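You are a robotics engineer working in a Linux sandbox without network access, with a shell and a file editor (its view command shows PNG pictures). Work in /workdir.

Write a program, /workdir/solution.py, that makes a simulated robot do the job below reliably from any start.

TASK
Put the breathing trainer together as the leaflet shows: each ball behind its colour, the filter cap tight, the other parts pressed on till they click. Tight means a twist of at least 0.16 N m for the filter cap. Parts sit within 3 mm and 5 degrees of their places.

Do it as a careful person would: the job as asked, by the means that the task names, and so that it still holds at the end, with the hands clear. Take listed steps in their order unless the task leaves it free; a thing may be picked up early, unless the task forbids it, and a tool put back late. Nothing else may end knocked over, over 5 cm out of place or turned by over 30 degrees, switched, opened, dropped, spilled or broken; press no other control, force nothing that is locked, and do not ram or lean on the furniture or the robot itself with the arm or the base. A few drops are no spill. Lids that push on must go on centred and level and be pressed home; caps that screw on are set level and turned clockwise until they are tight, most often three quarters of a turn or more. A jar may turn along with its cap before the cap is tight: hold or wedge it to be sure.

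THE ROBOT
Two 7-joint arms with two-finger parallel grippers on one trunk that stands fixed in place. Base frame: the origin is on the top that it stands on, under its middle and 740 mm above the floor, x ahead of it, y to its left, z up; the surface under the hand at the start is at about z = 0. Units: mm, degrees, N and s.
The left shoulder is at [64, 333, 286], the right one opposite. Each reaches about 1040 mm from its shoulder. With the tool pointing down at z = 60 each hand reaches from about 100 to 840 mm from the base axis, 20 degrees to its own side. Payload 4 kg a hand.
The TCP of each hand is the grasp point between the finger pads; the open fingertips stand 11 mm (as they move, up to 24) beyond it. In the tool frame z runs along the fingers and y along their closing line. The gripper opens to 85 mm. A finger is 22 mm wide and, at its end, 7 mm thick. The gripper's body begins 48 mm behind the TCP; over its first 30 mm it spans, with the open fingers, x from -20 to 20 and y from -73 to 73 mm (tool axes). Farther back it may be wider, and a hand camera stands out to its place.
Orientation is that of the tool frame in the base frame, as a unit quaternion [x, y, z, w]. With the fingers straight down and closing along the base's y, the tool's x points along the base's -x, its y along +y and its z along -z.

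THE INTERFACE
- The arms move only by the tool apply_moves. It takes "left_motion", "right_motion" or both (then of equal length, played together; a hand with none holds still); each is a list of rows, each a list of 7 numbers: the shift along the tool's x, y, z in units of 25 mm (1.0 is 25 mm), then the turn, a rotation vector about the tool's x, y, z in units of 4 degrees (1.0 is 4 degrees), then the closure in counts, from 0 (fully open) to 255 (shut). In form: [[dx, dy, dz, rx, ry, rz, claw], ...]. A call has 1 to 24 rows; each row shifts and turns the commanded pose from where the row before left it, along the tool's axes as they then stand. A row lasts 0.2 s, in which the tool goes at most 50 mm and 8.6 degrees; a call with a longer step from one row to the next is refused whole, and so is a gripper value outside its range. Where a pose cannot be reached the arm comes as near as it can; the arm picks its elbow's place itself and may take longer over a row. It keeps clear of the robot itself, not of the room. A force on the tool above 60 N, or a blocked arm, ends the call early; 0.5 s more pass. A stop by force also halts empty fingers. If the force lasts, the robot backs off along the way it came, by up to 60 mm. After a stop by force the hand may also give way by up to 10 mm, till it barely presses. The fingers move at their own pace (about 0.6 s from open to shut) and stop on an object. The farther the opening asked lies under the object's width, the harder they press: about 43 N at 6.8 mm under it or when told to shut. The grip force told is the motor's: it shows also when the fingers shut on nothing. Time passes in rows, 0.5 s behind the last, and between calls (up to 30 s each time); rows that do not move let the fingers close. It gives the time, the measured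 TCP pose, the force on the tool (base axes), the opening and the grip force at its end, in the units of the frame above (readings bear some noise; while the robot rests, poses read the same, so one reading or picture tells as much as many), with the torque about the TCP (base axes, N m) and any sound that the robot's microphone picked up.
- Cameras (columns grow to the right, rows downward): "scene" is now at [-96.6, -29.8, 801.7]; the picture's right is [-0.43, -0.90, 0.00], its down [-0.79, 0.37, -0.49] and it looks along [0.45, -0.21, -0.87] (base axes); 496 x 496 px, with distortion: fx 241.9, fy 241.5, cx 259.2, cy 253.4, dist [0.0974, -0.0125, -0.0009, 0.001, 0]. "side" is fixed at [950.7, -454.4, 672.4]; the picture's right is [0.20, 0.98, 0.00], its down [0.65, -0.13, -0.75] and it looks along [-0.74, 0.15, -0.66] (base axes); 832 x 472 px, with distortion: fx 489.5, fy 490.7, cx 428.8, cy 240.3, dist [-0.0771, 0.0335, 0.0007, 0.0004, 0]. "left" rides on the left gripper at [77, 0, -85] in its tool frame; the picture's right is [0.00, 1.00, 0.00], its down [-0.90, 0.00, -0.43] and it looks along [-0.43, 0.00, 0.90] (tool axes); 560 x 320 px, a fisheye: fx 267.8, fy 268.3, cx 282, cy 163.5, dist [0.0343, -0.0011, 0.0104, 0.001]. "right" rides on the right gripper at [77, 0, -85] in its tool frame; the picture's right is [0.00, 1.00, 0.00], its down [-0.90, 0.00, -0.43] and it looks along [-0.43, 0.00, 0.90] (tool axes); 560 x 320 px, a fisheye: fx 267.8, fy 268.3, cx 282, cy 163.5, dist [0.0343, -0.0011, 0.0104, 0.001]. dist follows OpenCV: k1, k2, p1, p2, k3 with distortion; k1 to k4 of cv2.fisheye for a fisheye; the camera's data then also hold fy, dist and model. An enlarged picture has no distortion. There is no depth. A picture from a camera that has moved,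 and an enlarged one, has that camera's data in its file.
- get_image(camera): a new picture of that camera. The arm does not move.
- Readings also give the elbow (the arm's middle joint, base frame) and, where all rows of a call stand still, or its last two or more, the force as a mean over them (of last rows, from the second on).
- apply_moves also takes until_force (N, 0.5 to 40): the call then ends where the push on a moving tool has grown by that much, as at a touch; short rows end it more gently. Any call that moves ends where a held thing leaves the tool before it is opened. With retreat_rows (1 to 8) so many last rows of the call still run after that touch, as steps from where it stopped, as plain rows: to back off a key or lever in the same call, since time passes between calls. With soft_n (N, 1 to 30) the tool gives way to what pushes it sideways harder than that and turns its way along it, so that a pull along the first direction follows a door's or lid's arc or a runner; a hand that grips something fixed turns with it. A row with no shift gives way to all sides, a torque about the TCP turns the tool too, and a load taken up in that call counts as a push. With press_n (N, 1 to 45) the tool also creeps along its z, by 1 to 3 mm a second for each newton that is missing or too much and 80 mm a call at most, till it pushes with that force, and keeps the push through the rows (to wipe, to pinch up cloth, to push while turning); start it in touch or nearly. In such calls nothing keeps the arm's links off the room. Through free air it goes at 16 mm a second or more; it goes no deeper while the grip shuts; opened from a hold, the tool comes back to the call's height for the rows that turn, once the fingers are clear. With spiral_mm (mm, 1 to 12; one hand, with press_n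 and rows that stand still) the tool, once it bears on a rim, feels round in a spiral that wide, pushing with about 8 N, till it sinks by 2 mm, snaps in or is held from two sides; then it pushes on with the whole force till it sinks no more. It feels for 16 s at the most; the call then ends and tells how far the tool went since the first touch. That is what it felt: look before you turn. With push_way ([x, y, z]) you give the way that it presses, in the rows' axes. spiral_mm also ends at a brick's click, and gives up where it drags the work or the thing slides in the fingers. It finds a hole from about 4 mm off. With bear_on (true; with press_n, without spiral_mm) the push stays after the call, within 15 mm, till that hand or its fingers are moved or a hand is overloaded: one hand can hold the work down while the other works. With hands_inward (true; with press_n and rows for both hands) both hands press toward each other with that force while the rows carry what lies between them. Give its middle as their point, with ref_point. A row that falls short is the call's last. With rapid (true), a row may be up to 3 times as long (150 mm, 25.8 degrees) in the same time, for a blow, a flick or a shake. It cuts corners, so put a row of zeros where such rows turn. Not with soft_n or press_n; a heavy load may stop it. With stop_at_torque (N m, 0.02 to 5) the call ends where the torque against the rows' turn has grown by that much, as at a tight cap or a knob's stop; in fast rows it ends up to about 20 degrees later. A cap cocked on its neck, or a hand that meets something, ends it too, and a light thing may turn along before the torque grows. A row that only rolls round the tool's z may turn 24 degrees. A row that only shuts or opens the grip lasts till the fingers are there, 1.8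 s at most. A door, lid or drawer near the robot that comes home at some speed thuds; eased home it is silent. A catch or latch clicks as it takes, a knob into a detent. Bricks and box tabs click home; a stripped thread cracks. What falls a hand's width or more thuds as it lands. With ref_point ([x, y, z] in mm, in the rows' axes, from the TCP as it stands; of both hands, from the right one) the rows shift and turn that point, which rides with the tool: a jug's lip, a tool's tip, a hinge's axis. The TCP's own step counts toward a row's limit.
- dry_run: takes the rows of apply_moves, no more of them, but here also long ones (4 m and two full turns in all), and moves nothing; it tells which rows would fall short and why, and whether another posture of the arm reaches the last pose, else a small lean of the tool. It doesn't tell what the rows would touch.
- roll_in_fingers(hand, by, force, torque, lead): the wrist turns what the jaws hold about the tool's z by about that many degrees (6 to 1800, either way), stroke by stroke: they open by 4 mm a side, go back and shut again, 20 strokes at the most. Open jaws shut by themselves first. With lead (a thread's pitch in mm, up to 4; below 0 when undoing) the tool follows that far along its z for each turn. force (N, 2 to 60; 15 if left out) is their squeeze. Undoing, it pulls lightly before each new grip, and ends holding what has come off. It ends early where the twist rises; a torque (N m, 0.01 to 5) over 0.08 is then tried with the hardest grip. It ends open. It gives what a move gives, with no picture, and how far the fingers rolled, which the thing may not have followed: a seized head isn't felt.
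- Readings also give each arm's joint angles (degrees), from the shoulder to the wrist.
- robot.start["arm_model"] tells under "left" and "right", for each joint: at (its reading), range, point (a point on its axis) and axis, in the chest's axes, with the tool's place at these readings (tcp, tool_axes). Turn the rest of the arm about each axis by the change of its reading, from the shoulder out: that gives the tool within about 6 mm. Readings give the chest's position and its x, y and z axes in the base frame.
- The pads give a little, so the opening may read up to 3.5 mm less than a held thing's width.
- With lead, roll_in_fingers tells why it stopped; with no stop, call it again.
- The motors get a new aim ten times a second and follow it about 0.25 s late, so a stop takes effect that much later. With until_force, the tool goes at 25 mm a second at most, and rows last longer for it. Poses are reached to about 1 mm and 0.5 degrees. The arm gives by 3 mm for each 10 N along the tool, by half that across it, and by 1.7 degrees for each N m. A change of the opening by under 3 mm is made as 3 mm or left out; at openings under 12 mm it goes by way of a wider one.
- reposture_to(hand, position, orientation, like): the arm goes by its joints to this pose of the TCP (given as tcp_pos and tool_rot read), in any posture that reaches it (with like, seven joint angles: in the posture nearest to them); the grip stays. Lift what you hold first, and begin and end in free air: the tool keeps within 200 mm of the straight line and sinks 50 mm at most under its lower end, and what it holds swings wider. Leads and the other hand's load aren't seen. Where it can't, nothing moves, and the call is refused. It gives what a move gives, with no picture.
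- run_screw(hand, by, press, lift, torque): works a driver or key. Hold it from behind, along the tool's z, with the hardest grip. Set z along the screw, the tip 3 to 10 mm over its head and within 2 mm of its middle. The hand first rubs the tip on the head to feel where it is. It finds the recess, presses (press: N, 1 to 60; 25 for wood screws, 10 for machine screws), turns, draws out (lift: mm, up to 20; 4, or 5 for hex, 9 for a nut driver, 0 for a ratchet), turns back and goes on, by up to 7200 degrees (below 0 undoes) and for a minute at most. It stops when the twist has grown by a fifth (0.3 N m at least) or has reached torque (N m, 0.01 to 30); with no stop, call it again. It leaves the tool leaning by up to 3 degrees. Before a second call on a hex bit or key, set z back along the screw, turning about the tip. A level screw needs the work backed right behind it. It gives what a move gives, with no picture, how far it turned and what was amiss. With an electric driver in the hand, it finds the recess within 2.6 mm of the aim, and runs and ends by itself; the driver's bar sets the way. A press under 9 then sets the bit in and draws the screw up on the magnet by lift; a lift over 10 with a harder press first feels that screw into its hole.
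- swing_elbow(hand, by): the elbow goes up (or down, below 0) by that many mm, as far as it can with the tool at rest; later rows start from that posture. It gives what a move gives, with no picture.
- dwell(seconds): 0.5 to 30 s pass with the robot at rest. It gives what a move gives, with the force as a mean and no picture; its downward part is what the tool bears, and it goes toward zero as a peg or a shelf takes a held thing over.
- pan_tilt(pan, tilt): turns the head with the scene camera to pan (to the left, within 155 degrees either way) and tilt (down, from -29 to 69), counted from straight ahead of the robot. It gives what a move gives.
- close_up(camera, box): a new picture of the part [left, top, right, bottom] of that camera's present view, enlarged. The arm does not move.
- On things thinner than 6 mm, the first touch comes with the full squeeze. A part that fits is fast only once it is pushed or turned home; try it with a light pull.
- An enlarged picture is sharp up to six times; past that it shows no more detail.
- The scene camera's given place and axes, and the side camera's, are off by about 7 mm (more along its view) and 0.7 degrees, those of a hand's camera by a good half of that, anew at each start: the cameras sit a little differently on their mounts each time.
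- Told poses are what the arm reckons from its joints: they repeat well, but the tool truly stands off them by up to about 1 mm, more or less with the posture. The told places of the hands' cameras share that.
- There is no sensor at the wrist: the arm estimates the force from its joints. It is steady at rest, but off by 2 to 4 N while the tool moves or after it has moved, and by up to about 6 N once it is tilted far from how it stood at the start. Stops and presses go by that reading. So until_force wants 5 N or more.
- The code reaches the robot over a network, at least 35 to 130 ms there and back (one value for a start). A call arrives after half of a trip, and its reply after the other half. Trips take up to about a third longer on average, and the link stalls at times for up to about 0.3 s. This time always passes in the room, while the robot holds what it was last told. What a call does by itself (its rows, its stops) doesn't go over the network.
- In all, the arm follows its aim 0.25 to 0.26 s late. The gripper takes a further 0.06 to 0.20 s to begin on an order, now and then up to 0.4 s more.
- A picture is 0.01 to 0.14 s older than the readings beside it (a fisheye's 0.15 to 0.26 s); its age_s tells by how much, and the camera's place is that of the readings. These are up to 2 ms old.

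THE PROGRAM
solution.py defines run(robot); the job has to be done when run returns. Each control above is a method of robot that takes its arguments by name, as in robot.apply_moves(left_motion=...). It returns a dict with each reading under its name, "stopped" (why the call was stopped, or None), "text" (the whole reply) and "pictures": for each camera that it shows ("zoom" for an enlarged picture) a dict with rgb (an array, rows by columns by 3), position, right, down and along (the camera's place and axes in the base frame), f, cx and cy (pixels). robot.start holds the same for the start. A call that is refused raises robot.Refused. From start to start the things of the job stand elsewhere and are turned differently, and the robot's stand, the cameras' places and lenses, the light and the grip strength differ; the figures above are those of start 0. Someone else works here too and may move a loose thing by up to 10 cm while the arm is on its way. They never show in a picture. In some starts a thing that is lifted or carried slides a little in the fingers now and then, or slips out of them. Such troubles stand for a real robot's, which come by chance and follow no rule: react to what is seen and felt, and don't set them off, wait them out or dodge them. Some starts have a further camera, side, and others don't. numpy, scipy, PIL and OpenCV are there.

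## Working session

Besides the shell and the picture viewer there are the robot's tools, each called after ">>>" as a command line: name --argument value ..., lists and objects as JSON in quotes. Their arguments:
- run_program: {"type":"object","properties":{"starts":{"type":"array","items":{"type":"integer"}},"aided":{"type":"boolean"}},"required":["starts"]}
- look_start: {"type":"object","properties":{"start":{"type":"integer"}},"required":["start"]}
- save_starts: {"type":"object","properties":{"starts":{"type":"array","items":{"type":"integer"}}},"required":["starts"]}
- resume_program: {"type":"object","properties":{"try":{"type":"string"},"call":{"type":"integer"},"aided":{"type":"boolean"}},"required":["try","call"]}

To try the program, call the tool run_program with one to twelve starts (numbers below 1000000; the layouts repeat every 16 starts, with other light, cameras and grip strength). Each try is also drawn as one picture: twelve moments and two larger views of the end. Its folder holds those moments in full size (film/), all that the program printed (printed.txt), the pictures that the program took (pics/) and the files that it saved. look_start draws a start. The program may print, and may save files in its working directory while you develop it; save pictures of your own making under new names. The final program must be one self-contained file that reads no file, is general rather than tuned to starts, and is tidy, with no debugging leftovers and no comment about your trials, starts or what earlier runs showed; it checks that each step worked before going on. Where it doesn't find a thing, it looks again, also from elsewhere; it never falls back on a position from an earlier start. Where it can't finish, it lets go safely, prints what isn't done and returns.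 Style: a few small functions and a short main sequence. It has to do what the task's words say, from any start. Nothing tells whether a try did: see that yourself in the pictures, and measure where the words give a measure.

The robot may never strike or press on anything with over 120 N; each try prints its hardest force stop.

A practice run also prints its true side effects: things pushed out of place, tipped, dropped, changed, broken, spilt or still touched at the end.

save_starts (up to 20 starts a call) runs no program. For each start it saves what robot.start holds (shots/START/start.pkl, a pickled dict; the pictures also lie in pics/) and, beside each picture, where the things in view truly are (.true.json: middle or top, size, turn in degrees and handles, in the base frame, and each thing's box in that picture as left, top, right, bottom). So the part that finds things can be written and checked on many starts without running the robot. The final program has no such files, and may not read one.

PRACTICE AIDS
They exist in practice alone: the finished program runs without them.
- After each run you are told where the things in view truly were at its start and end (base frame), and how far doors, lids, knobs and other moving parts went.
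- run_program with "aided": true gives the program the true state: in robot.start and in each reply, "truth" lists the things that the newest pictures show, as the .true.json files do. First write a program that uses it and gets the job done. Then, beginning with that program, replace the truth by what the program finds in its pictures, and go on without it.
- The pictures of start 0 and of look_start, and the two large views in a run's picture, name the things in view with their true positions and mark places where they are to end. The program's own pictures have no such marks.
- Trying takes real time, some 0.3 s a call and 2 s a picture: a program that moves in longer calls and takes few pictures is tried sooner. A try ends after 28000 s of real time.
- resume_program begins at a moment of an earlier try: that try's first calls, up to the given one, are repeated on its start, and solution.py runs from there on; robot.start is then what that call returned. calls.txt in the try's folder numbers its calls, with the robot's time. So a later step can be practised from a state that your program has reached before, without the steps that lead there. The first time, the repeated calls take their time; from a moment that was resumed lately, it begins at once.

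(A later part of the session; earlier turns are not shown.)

>>> run_program --starts '[200,201,202,203,204,205,206,207,208,209,210,211]'

```text
start 200: the program ran to its end; ended at 763 s after 397 calls; force stops 0; side effects: none; picture: runs/043_start200/film.png
truly, at the start (base frame, mm): trainer base middle [287.0, -320.0, 17.0], turned -10.0 degrees; red ball middle [40.0, -212.0, 22.0], turned 36.0 degrees; yellow ball middle [-19.0, -131.0, 22.0], turned 36.0 degrees; green ball middle [10.0, -172.0, 22.0], turned 36.0 degrees; air filter middle [377.0, -416.0, 12.0], turned 70.0 degrees; clear tube middle [111.0, -158.0, 53.0], turned -70.0 degrees; clear tube middle [229.0, -135.0, 53.0], turned -70.0 degrees; clear tube middle [71.0, -52.0, 53.0], turned -57.0 degrees; air pipe middle [385.0, -233.0, 53.0], turned -62.0 degrees; top bridge middle [527.0, -458.0, 11.0], turned -71.0 degrees; filter cap middle [400.0, -490.0, 22.0], turned 60.0 degrees; ribbed connector middle [434.0, -571.0, 25.0], turned -26.0 degrees; mouthpiece middle [239.0, -498.0, 17.0], turned -33.0 degrees; dust cap middle [357.0, -567.0, 8.0], turned -61.0 degrees; leaflet middle [539.0, -158.0, 133.0], turned -54.0 degrees
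truly, at the end (base frame, mm): trainer base middle [290.0, -326.0, 17.0], turned -9.0 degrees; red ball middle [236.0, -292.0, 43.0], turned -71.0 degrees; yellow ball middle [278.0, -298.0, 43.0], turned -97.0 degrees; green ball middle [319.0, -306.0, 43.0], turned -141.0 degrees; air filter middle [343.0, -362.0, 36.0], turned 101.0 degrees; clear tube middle [278.0, -298.0, 73.0], turned -148.0 degrees; clear tube middle [236.0, -292.0, 73.0], turned -101.0 degrees; clear tube middle [319.0, -304.0, 73.0], turned 3.0 degrees; air pipe middle [355.0, -310.0, 73.0], turned -150.0 degrees; top bridge middle [293.0, -300.0, 128.0], turned -9.0 degrees; filter cap middle [343.0, -362.0, 42.0], turned 82.0 degrees; ribbed connector middle [343.0, -362.0, 77.0], turned 55.0 degrees; mouthpiece middle [343.0, -362.0, 109.0], turned -82.0 degrees; dust cap middle [343.0, -362.0, 123.0], turned -69.0 degrees; leaflet middle [539.0, -158.0, 133.0], turned -54.0 degrees

start 201: the program ran to its end; ended at 762 s after 412 calls; force stops 0; side effects: none; picture: runs/043_start201/film.png
truly, at the start (base frame, mm): trainer base middle [286.0, -295.0, 17.0], turned -18.0 degrees; red ball middle [144.0, -186.0, 22.0], turned 38.0 degrees; yellow ball middle [82.0, -108.0, 22.0], turned 38.0 degrees; green ball middle [113.0, -147.0, 22.0], turned 38.0 degrees; air filter middle [320.0, -446.0, 12.0], turned 39.0 degrees; clear tube middle [223.0, -158.0, 53.0], turned -47.0 degrees; clear tube middle [166.0, -99.0, 53.0], turned -21.0 degrees; clear tube middle [15.0, -88.0, 53.0], turned -37.0 degrees; air pipe middle [412.0, -373.0, 53.0], turned -77.0 degrees; top bridge middle [561.0, -431.0, 11.0], turned -18.0 degrees; filter cap middle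 [261.0, -485.0, 22.0], turned 14.0 degrees; ribbed connector middle [457.0, -580.0, 25.0], turned -61.0 degrees; mouthpiece middle [409.0, -459.0, 17.0], turned -60.0 degrees; dust cap middle [341.0, -547.0, 8.0], turned -75.0 degrees; leaflet middle [369.0, -46.0, 133.0], turned -37.0 degrees
truly, at the end (base frame, mm): trainer base middle [288.0, -297.0, 17.0], turned -16.0 degrees; red ball middle [240.0, -254.0, 43.0], turned 13.0 degrees; yellow ball middle [280.0, -266.0, 43.0], turned -16.0 degrees; green ball middle [321.0, -278.0, 43.0], turned -17.0 degrees; air filter middle [337.0, -338.0, 35.0], turned 63.0 degrees; clear tube middle [240.0, -255.0, 73.0], turned -35.0 degrees; clear tube middle [280.0, -267.0, 73.0], turned -124.0 degrees; clear tube middle [321.0, -279.0, 73.0], turned 60.0 degrees; air pipe middle [355.0, -289.0, 73.0], turned -73.0 degrees; top bridge middle [296.0, -272.0, 128.0], turned -16.0 degrees; filter cap middle [337.0, -339.0, 42.0], turned 58.0 degrees; ribbed connector middle [337.0, -339.0, 77.0], turned 43.0 degrees; mouthpiece middle [337.0, -338.0, 110.0], turned 104.0 degrees; dust cap middle [337.0, -338.0, 123.0], turned -4.0 degrees; leaflet middle [369.0, -46.0, 133.0], turned -37.0 degrees; ball rest middle [113.0, -147.0, 6.0], turned -51.0 degrees

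start 202: the program ran to its end; ended at 806 s after 430 calls; force stops 0; side effects: none; picture: runs/043_start202/film.png
truly, at the start (base frame, mm): trainer base middle [250.0, -280.0, 17.0], turned -71.0 degrees; red ball middle [56.0, -211.0, 22.0], turned 37.0 degrees; yellow ball middle [-4.0, -131.0, 22.0], turned 37.0 degrees; green ball middle [26.0, -171.0, 22.0], turned 37.0 degrees; air filter middle [294.0, -486.0, 12.0], turned 24.0 degrees; clear tube middle [194.0, -101.0, 53.0], turned -29.0 degrees; clear tube middle [147.0, -164.0, 53.0], turned -62.0 degrees; clear tube middle [120.0, 11.0, 53.0], turned -74.0 degrees; air pipe middle [384.0, -357.0, 53.0], turned -69.0 degrees; top bridge middle [587.0, -443.0, 11.0], turned -5.0 degrees; filter cap middle [440.0, -460.0, 22.0], turned 57.0 degrees; ribbed connector middle [454.0, -382.0, 25.0], turned -39.0 degrees; mouthpiece middle [226.0, -532.0, 17.0], turned -45.0 degrees; dust cap middle [330.0, -640.0, 8.0], turned -44.0 degrees; leaflet middle [393.0, -83.0, 133.0], turned -44.0 degrees
truly, at the end (base frame, mm): trainer base middle [260.0, -290.0, 17.0], turned -78.0 degrees; red ball middle [274.0, -229.0, 43.0], turned 19.0 degrees; yellow ball middle [282.0, -269.0, 43.0], turned -50.0 degrees; green ball middle [290.0, -310.0, 43.0], turned -40.0 degrees; air filter middle [245.0, -352.0, 35.0], turned 47.0 degrees; clear tube middle [282.0, -269.0, 73.0], turned -107.0 degrees; clear tube middle [273.0, -228.0, 73.0], turned -93.0 degrees; clear tube middle [291.0, -310.0, 73.0], turned -142.0 degrees; air pipe middle [298.0, -345.0, 73.0], turned -146.0 degrees; top bridge middle [285.0, -285.0, 128.0], turned -78.0 degrees; filter cap middle [245.0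, -352.0, 42.0], turned 90.0 degrees; ribbed connector middle [245.0, -352.0, 77.0], turned -7.0 degrees; mouthpiece middle [245.0, -352.0, 109.0], turned 8.0 degrees; dust cap middle [245.0, -352.0, 123.0], turned -1.0 degrees; leaflet middle [393.0, -83.0, 133.0], turned -44.0 degrees; ball rest middle [26.0, -171.0, 6.0], turned -53.0 degrees

start 203: the program ran to its end; ended at 678 s after 374 calls; force stops 0; side effects: none; picture: runs/043_start203/film.png
truly, at the start (base frame, mm): trainer base middle [334.0, -359.0, 17.0], turned -47.0 degrees; red ball middle [93.0, -186.0, 22.0], turned 34.0 degrees; yellow ball middle [37.0, -103.0, 22.0], turned 34.0 degrees; green ball middle [65.0, -144.0, 22.0], turned 34.0 degrees; air filter middle [264.0, -431.0, 12.0], turned 25.0 degrees; clear tube middle [159.0, -280.0, 53.0], turned -60.0 degrees; clear tube middle [265.0, -169.0, 53.0], turned -72.0 degrees; clear tube middle [170.0, -25.0, 53.0], turned -29.0 degrees; air pipe middle [398.0, -304.0, 53.0], turned -61.0 degrees; top bridge middle [585.0, -513.0, 11.0], turned -15.0 degrees; filter cap middle [449.0, -438.0, 22.0], turned 7.0 degrees; ribbed connector middle [317.0, -592.0, 25.0], turned -55.0 degrees; mouthpiece middle [252.0, -521.0, 17.0], turned -64.0 degrees; dust cap middle [440.0, -517.0, 8.0], turned -26.0 degrees; leaflet middle [535.0, -121.0, 133.0], turned -36.0 degrees; ball rest middle [65.0, -144.0, 6.0], turned -56.0 degrees
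truly, at the end (base frame, mm): trainer base middle [332.0, -364.0, 17.0], turned -48.0 degrees; red ball middle [313.0, -304.0, 43.0], turned -65.0 degrees; yellow ball middle [341.0, -336.0, 43.0], turned -15.0 degrees; green ball middle [369.0, -367.0, 43.0], turned -55.0 degrees; air filter middle [351.0, -426.0, 35.0], turned 36.0 degrees; clear tube middle [313.0, -303.0, 73.0], turned -108.0 degrees; clear tube middle [341.0, -335.0, 73.0], turned 86.0 degrees; clear tube middle [369.0, -366.0, 73.0], turned -37.0 degrees; air pipe middle [393.0, -393.0, 73.0], turned -150.0 degrees; top bridge middle [352.0, -347.0, 128.0], turned -49.0 degrees; filter cap middle [350.0, -425.0, 42.0], turned 108.0 degrees; ribbed connector middle [350.0, -425.0, 77.0], turned 37.0 degrees; mouthpiece middle [351.0, -425.0, 110.0], turned 16.0 degrees; dust cap middle [351.0, -425.0, 123.0], turned 6.0 degrees; leaflet middle [535.0, -121.0, 133.0], turned -36.0 degrees

start 204: the program ran to its end; ended at 612 s after 346 calls; force stops 0; side effects: none; picture: runs/043_start204/film.png
truly, at the start (base frame, mm): trainer base middle [270.0, -310.0, 17.0], turned -27.0 degrees; red ball middle [84.0, -167.0, 22.0], turned 48.0 degrees; yellow ball middle [10.0, -100.0, 22.0], turned 48.0 degrees; green ball middle [47.0, -134.0, 22.0], turned 48.0 degrees; air filter middle [369.0, -406.0, 12.0], turned 27.0 degrees; clear tube middle [179.0, -160.0, 53.0], turned -29.0 degrees; clear tube middle [140.0, -90.0, 53.0], turned -42.0 degrees; clear tube middle [95.0, -5.0, 53.0], turned -43.0 degrees; air pipe middle [416.0, -390.0, 53.0], turned -37.0 degrees; top bridge middle [500.0, -461.0, 11.0], turned -23.0 degrees; filter cap middle [417.0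, -522.0, 22.0], turned 34.0 degrees; ribbed connector middle [418.0, -602.0, 25.0], turned -42.0 degrees; mouthpiece middle [266.0, -480.0, 17.0], turned -27.0 degrees; dust cap middle [286.0, -577.0, 8.0], turned -76.0 degrees; leaflet middle [524.0, -199.0, 133.0], turned -40.0 degrees
truly, at the end (base frame, mm): trainer base middle [269.0, -317.0, 17.0], turned -23.0 degrees; red ball middle [224.0, -270.0, 43.0], turned 5.0 degrees; yellow ball middle [264.0, -286.0, 43.0], turned 147.0 degrees; green ball middle [303.0, -303.0, 43.0], turned 5.0 degrees; air filter middle [312.0, -364.0, 35.0], turned 24.0 degrees; clear tube middle [225.0, -271.0, 73.0], turned -78.0 degrees; clear tube middle [264.0, -287.0, 73.0], turned -151.0 degrees; clear tube middle [303.0, -303.0, 73.0], turned -66.0 degrees; air pipe middle [336.0, -317.0, 73.0], turned -9.0 degrees; top bridge middle [279.0, -293.0, 128.0], turned -22.0 degrees; filter cap middle [312.0, -364.0, 42.0], turned 83.0 degrees; ribbed connector middle [312.0, -364.0, 77.0], turned 35.0 degrees; mouthpiece middle [312.0, -364.0, 110.0], turned 81.0 degrees; dust cap middle [312.0, -364.0, 123.0], turned 2.0 degrees; leaflet middle [524.0, -199.0, 133.0], turned -40.0 degrees; ball rest middle [46.0, -133.0, 6.0], turned -42.0 degrees

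start 205: the program ran to its end; ended at 769 s after 433 calls; force stops 0; side effects: none; picture: runs/043_start205/film.png
truly, at the start (base frame, mm): trainer base middle [230.0, -288.0, 17.0], turned -61.0 degrees; red ball middle [119.0, -167.0, 22.0], turned 50.0 degrees; yellow ball middle [43.0, -103.0, 22.0], turned 50.0 degrees; green ball middle [81.0, -135.0, 22.0], turned 50.0 degrees; air filter middle [343.0, -450.0, 12.0], turned 23.0 degrees; clear tube middle [263.0, -144.0, 53.0], turned -36.0 degrees; clear tube middle [193.0, -86.0, 53.0], turned -37.0 degrees; clear tube middle [223.0, -37.0, 53.0], turned -20.0 degrees; air pipe middle [397.0, -318.0, 53.0], turned -58.0 degrees; top bridge middle [547.0, -507.0, 11.0], turned -19.0 degrees; filter cap middle [391.0, -394.0, 22.0], turned 65.0 degrees; ribbed connector middle [458.0, -531.0, 25.0], turned -51.0 degrees; mouthpiece middle [314.0, -550.0, 17.0], turned -27.0 degrees; dust cap middle [419.0, -465.0, 8.0], turned -25.0 degrees; leaflet middle [499.0, -153.0, 133.0], turned -51.0 degrees
truly, at the end (base frame, mm): trainer base middle [223.0, -290.0, 17.0], turned -55.0 degrees; red ball middle [211.0, -227.0, 43.0], turned 45.0 degrees; yellow ball middle [234.0, -262.0, 43.0], turned -122.0 degrees; green ball middle [259.0, -295.0, 43.0], turned -8.0 degrees; air filter middle [234.0, -353.0, 35.0], turned 8.0 degrees; clear tube middle [210.0, -228.0, 73.0], turned -36.0 degrees; clear tube middle [235.0, -262.0, 73.0], turned -132.0 degrees; clear tube middle [259.0, -296.0, 73.0], turned -123.0 degrees; air pipe middle [280.0, -325.0, 73.0], turned -112.0 degrees; top bridge middle [244.0, -275.0, 128.0], turned -54.0 degrees; filter cap middle [234.0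, -353.0, 42.0], turned 11.0 degrees; ribbed connector middle [234.0, -353.0, 77.0], turned 35.0 degrees; mouthpiece middle [234.0, -353.0, 109.0], turned 38.0 degrees; dust cap middle [234.0, -353.0, 123.0], turned -3.0 degrees; leaflet middle [499.0, -153.0, 133.0], turned -51.0 degrees; ball rest middle [82.0, -136.0, 6.0], turned -40.0 degrees

start 206: the program ran to its end; ended at 604 s after 357 calls; force stops 0; side effects: none; picture: runs/043_start206/film.png
truly, at the start (base frame, mm): trainer base middle [299.0, -309.0, 17.0], turned -57.0 degrees; red ball middle [133.0, -214.0, 22.0], turned 44.0 degrees; yellow ball middle [64.0, -142.0, 22.0], turned 44.0 degrees; green ball middle [98.0, -178.0, 22.0], turned 44.0 degrees; air filter middle [294.0, -508.0, 12.0], turned 49.0 degrees; clear tube middle [186.0, -108.0, 53.0], turned -49.0 degrees; clear tube middle [231.0, -52.0, 53.0], turned -50.0 degrees; clear tube middle [72.0, -67.0, 53.0], turned -24.0 degrees; air pipe middle [425.0, -266.0, 53.0], turned -43.0 degrees; top bridge middle [553.0, -512.0, 11.0], turned -41.0 degrees; filter cap middle [400.0, -403.0, 22.0], turned 13.0 degrees; ribbed connector middle [435.0, -461.0, 25.0], turned -79.0 degrees; mouthpiece middle [245.0, -490.0, 17.0], turned -51.0 degrees; dust cap middle [389.0, -514.0, 8.0], turned -67.0 degrees; leaflet middle [495.0, -148.0, 133.0], turned -44.0 degrees
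truly, at the end (base frame, mm): trainer base middle [293.0, -311.0, 17.0], turned -54.0 degrees; red ball middle [281.0, -250.0, 43.0], turned 51.0 degrees; yellow ball middle [306.0, -283.0, 43.0], turned -20.0 degrees; green ball middle [330.0, -317.0, 43.0], turned -59.0 degrees; air filter middle [304.0, -374.0, 35.0], turned 75.0 degrees; clear tube middle [280.0, -249.0, 73.0], turned -136.0 degrees; clear tube middle [304.0, -283.0, 73.0], turned -54.0 degrees; clear tube middle [329.0, -317.0, 73.0], turned -8.0 degrees; air pipe middle [350.0, -347.0, 73.0], turned -98.0 degrees; top bridge middle [314.0, -296.0, 128.0], turned -54.0 degrees; filter cap middle [304.0, -374.0, 42.0], turned 39.0 degrees; ribbed connector middle [304.0, -374.0, 77.0], turned 88.0 degrees; mouthpiece middle [304.0, -374.0, 109.0], turned 26.0 degrees; dust cap middle [304.0, -374.0, 123.0], turned -41.0 degrees; leaflet middle [495.0, -148.0, 133.0], turned -44.0 degrees; ball rest middle [98.0, -178.0, 6.0], turned -46.0 degrees

start 207: the program ran to its end; ended at 669 s after 370 calls; force stops 0; side effects: none; picture: runs/043_start207/film.png
truly, at the start (base frame, mm): trainer base middle [309.0, -293.0, 17.0], turned -19.0 degrees; red ball middle [86.0, -182.0, 22.0], turned 46.0 degrees; yellow ball middle [15.0, -112.0, 22.0], turned 46.0 degrees; green ball middle [50.0, -147.0, 22.0], turned 46.0 degrees; air filter middle [370.0, -428.0, 12.0], turned 38.0 degrees; clear tube middle [227.0, -162.0, 53.0], turned -60.0 degrees; clear tube middle [143.0, -137.0, 53.0], turned -58.0 degrees; clear tube middle [185.0, -22.0, 53.0], turned -56.0 degrees; air pipe middle [424.0, -398.0, 53.0], turned -32.0 degrees; top bridge middle [531.0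, -459.0, 11.0], turned -62.0 degrees; filter cap middle [265.0, -488.0, 22.0], turned 35.0 degrees; ribbed connector middle [377.0, -522.0, 25.0], turned -13.0 degrees; mouthpiece middle [324.0, -472.0, 17.0], turned -45.0 degrees; dust cap middle [495.0, -546.0, 8.0], turned -67.0 degrees; leaflet middle [533.0, -167.0, 133.0], turned -58.0 degrees
truly, at the end (base frame, mm): trainer base middle [305.0, -298.0, 17.0], turned -15.0 degrees; red ball middle [256.0, -259.0, 43.0], turned -9.0 degrees; yellow ball middle [295.0, -268.0, 43.0], turned 31.0 degrees; green ball middle [336.0, -281.0, 43.0], turned -30.0 degrees; air filter middle [354.0, -340.0, 37.0], turned 53.0 degrees; clear tube middle [255.0, -259.0, 73.0], turned -80.0 degrees; clear tube middle [296.0, -269.0, 73.0], turned -143.0 degrees; clear tube middle [337.0, -280.0, 73.0], turned -30.0 degrees; air pipe middle [371.0, -289.0, 73.0], turned -17.0 degrees; top bridge middle [311.0, -273.0, 128.0], turned -15.0 degrees; filter cap middle [354.0, -339.0, 42.0], turned 71.0 degrees; ribbed connector middle [354.0, -339.0, 77.0], turned 103.0 degrees; mouthpiece middle [354.0, -339.0, 109.0], turned 61.0 degrees; dust cap middle [354.0, -339.0, 122.0], turned -2.0 degrees; leaflet middle [533.0, -167.0, 133.0], turned -58.0 degrees

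start 208: the program ran to its end; ended at 642 s after 353 calls; force stops 0; side effects: none; picture: runs/043_start208/film.png
truly, at the start (base frame, mm): trainer base middle [254.0, -342.0, 17.0], turned -25.0 degrees; red ball middle [111.0, -237.0, 22.0], turned 55.0 degrees; yellow ball middle [30.0, -180.0, 22.0], turned 55.0 degrees; green ball middle [70.0, -208.0, 22.0], turned 55.0 degrees; air filter middle [329.0, -470.0, 12.0], turned 31.0 degrees; clear tube middle [317.0, -157.0, 53.0], turned -48.0 degrees; clear tube middle [126.0, -142.0, 53.0], turned -16.0 degrees; clear tube middle [13.0, -101.0, 53.0], turned -80.0 degrees; air pipe middle [472.0, -464.0, 53.0], turned -66.0 degrees; top bridge middle [555.0, -392.0, 11.0], turned -32.0 degrees; filter cap middle [413.0, -536.0, 22.0], turned 61.0 degrees; ribbed connector middle [580.0, -536.0, 25.0], turned -67.0 degrees; mouthpiece middle [381.0, -413.0, 17.0], turned -43.0 degrees; dust cap middle [419.0, -652.0, 8.0], turned -79.0 degrees; leaflet middle [561.0, -161.0, 133.0], turned -47.0 degrees
truly, at the end (base frame, mm): trainer base middle [249.0, -348.0, 17.0], turned -19.0 degrees; red ball middle [203.0, -303.0, 43.0], turned 4.0 degrees; yellow ball middle [243.0, -317.0, 43.0], turned -84.0 degrees; green ball middle [282.0, -331.0, 43.0], turned 5.0 degrees; air filter middle [295.0, -393.0, 35.0], turned 52.0 degrees; clear tube middle [203.0, -304.0, 73.0], turned -63.0 degrees; clear tube middle [242.0, -318.0, 73.0], turned -96.0 degrees; clear tube middle [282.0, -332.0, 73.0], turned 22.0 degrees; air pipe middle [316.0, -344.0, 73.0], turned -95.0 degrees; top bridge middle [257.0, -323.0, 128.0], turned -19.0 degrees; filter cap middle [294.0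, -392.0, 42.0], turned 122.0 degrees; ribbed connector middle [295.0, -392.0, 77.0], turned 4.0 degrees; mouthpiece middle [295.0, -393.0, 109.0], turned 17.0 degrees; dust cap middle [295.0, -393.0, 123.0], turned -98.0 degrees; leaflet middle [561.0, -161.0, 133.0], turned -47.0 degrees; ball rest middle [70.0, -208.0, 6.0], turned -36.0 degrees

start 209: the program ran to its end; ended at 700 s after 409 calls; force stops 0; side effects: none; picture: runs/043_start209/film.png
truly, at the start (base frame, mm): trainer base middle [285.0, -311.0, 17.0], turned -32.0 degrees; red ball middle [148.0, -245.0, 22.0], turned 64.0 degrees; yellow ball middle [58.0, -202.0, 22.0], turned 64.0 degrees; green ball middle [103.0, -223.0, 22.0], turned 64.0 degrees; air filter middle [350.0, -490.0, 12.0], turned 46.0 degrees; clear tube middle [164.0, -145.0, 53.0], turned -23.0 degrees; clear tube middle [210.0, -110.0, 53.0], turned -55.0 degrees; clear tube middle [232.0, -12.0, 53.0], turned -75.0 degrees; air pipe middle [401.0, -279.0, 53.0], turned -45.0 degrees; top bridge middle [553.0, -469.0, 11.0], turned -63.0 degrees; filter cap middle [413.0, -419.0, 22.0], turned 66.0 degrees; ribbed connector middle [448.0, -571.0, 25.0], turned -76.0 degrees; mouthpiece middle [185.0, -473.0, 17.0], turned -46.0 degrees; dust cap middle [311.0, -617.0, 8.0], turned -76.0 degrees; leaflet middle [550.0, -197.0, 133.0], turned -40.0 degrees
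truly, at the end (base frame, mm): trainer base middle [283.0, -318.0, 17.0], turned -29.0 degrees; red ball middle [246.0, -267.0, 43.0], turned -19.0 degrees; yellow ball middle [283.0, -288.0, 43.0], turned -55.0 degrees; green ball middle [319.0, -308.0, 43.0], turned -64.0 degrees; air filter middle [321.0, -370.0, 35.0], turned 66.0 degrees; clear tube middle [245.0, -267.0, 73.0], turned -57.0 degrees; clear tube middle [282.0, -288.0, 73.0], turned -136.0 degrees; clear tube middle [319.0, -308.0, 73.0], turned -71.0 degrees; air pipe middle [350.0, -325.0, 73.0], turned -67.0 degrees; top bridge middle [296.0, -295.0, 128.0], turned -29.0 degrees; filter cap middle [321.0, -370.0, 42.0], turned 67.0 degrees; ribbed connector middle [321.0, -370.0, 77.0], turned -35.0 degrees; mouthpiece middle [321.0, -370.0, 109.0], turned 64.0 degrees; dust cap middle [321.0, -370.0, 123.0], turned -5.0 degrees; leaflet middle [550.0, -197.0, 133.0], turned -40.0 degrees; ball rest middle [102.0, -223.0, 6.0], turned -25.0 degrees

start 210: the program ran to its end; ended at 644 s after 371 calls; force stops 0; side effects: none; picture: runs/043_start210/film.png
truly, at the start (base frame, mm): trainer base middle [306.0, -320.0, 17.0], turned -39.0 degrees; red ball middle [171.0, -233.0, 22.0], turned 32.0 degrees; yellow ball middle [118.0, -148.0, 22.0], turned 32.0 degrees; green ball middle [145.0, -191.0, 22.0], turned 32.0 degrees; air filter middle [376.0, -437.0, 12.0], turned 75.0 degrees; clear tube middle [250.0, -143.0, 53.0], turned -41.0 degrees; clear tube middle [175.0, -91.0, 53.0], turned -50.0 degrees; clear tube middle [90.0, -43.0, 53.0], turned -49.0 degrees; air pipe middle [419.0, -396.0, 53.0], turned -71.0 degrees; top bridge middle [574.0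, -479.0, 11.0], turned -40.0 degrees; filter cap middle [464.0, -506.0, 22.0], turned 12.0 degrees; ribbed connector middle [557.0, -556.0, 25.0], turned -30.0 degrees; mouthpiece middle [336.0, -553.0, 17.0], turned -49.0 degrees; dust cap middle [446.0, -614.0, 8.0], turned -42.0 degrees; leaflet middle [518.0, -114.0, 133.0], turned -31.0 degrees
truly, at the end (base frame, mm): trainer base middle [301.0, -325.0, 17.0], turned -34.0 degrees; red ball middle [268.0, -272.0, 43.0], turned -8.0 degrees; yellow ball middle [301.0, -295.0, 43.0], turned -29.0 degrees; green ball middle [338.0, -318.0, 43.0], turned -62.0 degrees; air filter middle [334.0, -381.0, 35.0], turned 159.0 degrees; clear tube middle [268.0, -271.0, 73.0], turned -51.0 degrees; clear tube middle [303.0, -295.0, 73.0], turned -95.0 degrees; clear tube middle [337.0, -318.0, 73.0], turned -44.0 degrees; air pipe middle [367.0, -339.0, 73.0], turned -104.0 degrees; top bridge middle [316.0, -304.0, 128.0], turned -35.0 degrees; filter cap middle [334.0, -380.0, 42.0], turned 38.0 degrees; ribbed connector middle [334.0, -380.0, 77.0], turned -4.0 degrees; mouthpiece middle [334.0, -380.0, 109.0], turned 37.0 degrees; dust cap middle [334.0, -380.0, 123.0], turned 13.0 degrees; leaflet middle [518.0, -114.0, 133.0], turned -31.0 degrees; ball rest middle [145.0, -192.0, 6.0], turned -58.0 degrees

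start 211: the program ran to its end; ended at 714 s after 391 calls; force stops 0; side effects: none; picture: runs/043_start211/film.png
truly, at the start (base frame, mm): trainer base middle [325.0, -299.0, 17.0], turned -15.0 degrees; red ball middle [47.0, -212.0, 22.0], turned 9.0 degrees; yellow ball middle [31.0, -113.0, 22.0], turned 9.0 degrees; green ball middle [39.0, -162.0, 22.0], turned 9.0 degrees; air filter middle [281.0, -527.0, 12.0], turned 31.0 degrees; clear tube middle [169.0, -261.0, 53.0], turned -35.0 degrees; clear tube middle [221.0, -149.0, 53.0], turned -78.0 degrees; clear tube middle [113.0, -43.0, 53.0], turned -39.0 degrees; air pipe middle [453.0, -399.0, 53.0], turned -29.0 degrees; top bridge middle [562.0, -559.0, 11.0], turned -39.0 degrees; filter cap middle [443.0, -552.0, 22.0], turned 48.0 degrees; ribbed connector middle [392.0, -674.0, 25.0], turned -62.0 degrees; mouthpiece middle [352.0, -558.0, 17.0], turned -59.0 degrees; dust cap middle [386.0, -502.0, 8.0], turned -32.0 degrees; leaflet middle [523.0, -168.0, 133.0], turned -49.0 degrees
truly, at the end (base frame, mm): trainer base middle [330.0, -302.0, 17.0], turned -15.0 degrees; red ball middle [280.0, -262.0, 43.0], turned -86.0 degrees; yellow ball middle [322.0, -272.0, 43.0], turned -7.0 degrees; green ball middle [362.0, -283.0, 43.0], turned -7.0 degrees; air filter middle [379.0, -343.0, 36.0], turned 66.0 degrees; clear tube middle [281.0, -261.0, 73.0], turned -49.0 degrees; clear tube middle [322.0, -272.0, 73.0], turned -147.0 degrees; clear tube middle [362.0, -283.0, 73.0], turned -34.0 degrees; air pipe middle [397.0, -293.0, 73.0], turned -2.0 degrees; top bridge middle [337.0, -276.0, 128.0], turned -15.0 degrees; filter cap middle [379.0,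 -343.0, 42.0], turned 123.0 degrees; ribbed connector middle [379.0, -343.0, 77.0], turned 93.0 degrees; mouthpiece middle [379.0, -343.0, 109.0], turned -44.0 degrees; dust cap middle [379.0, -343.0, 123.0], turned 33.0 degrees; leaflet middle [523.0, -168.0, 133.0], turned -49.0 degrees
```

```bash
cd /workdir && cp solution.py final043.py && ls runs/043_start200 && for d in runs/043_start2*; do echo "$d printed=[$(cat $d/printed.txt | head -c 300)] snaps=$(grep -c -i snap $d/calls.txt)"; done; sed -n 60,75p runs/043_start200/calls.txt | cut -c1-260; ls runs/043_start200/film
```

```text
calls.txt
film
film.png
pics
printed.txt
solution.py
runs/043_start200 printed=[] snaps=0
runs/043_start201 printed=[] snaps=0
runs/043_start202 printed=[] snaps=0
runs/043_start203 printed=[] snaps=0
runs/043_start204 printed=[] snaps=0
runs/043_start205 printed=[] snaps=0
runs/043_start206 printed=[] snaps=0
runs/043_start207 printed=[] snaps=0
runs/043_start208 printed=[] snaps=0
runs/043_start209 printed=[] snaps=0
runs/043_start210 printed=[] snaps=0
runs/043_start211 printed=[] snaps=0
60 159.2 s apply_moves
61 159.2 s close_up
62 165.3 s apply_moves
63 170.7 s apply_moves
64 172.8 s apply_moves
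65 173.6 s apply_moves
66 174.4 s apply_moves
67 174.5 s close_up
68 180.8 s apply_moves
69 186.2 s apply_moves
70 187.9 s apply_moves
71 189.3 s apply_moves
72 190.1 s apply_moves
73 190.1 s close_up
74 193.5 s apply_moves
75 194.3 s apply_moves
00_0s.png
01_38s.png
02_77s.png
03_125s.png
04_159s.png
05_206s.png
06_255s.png
07_320s.png
08_401s.png
09_499s.png
10_627s.png
11_763s.png
```

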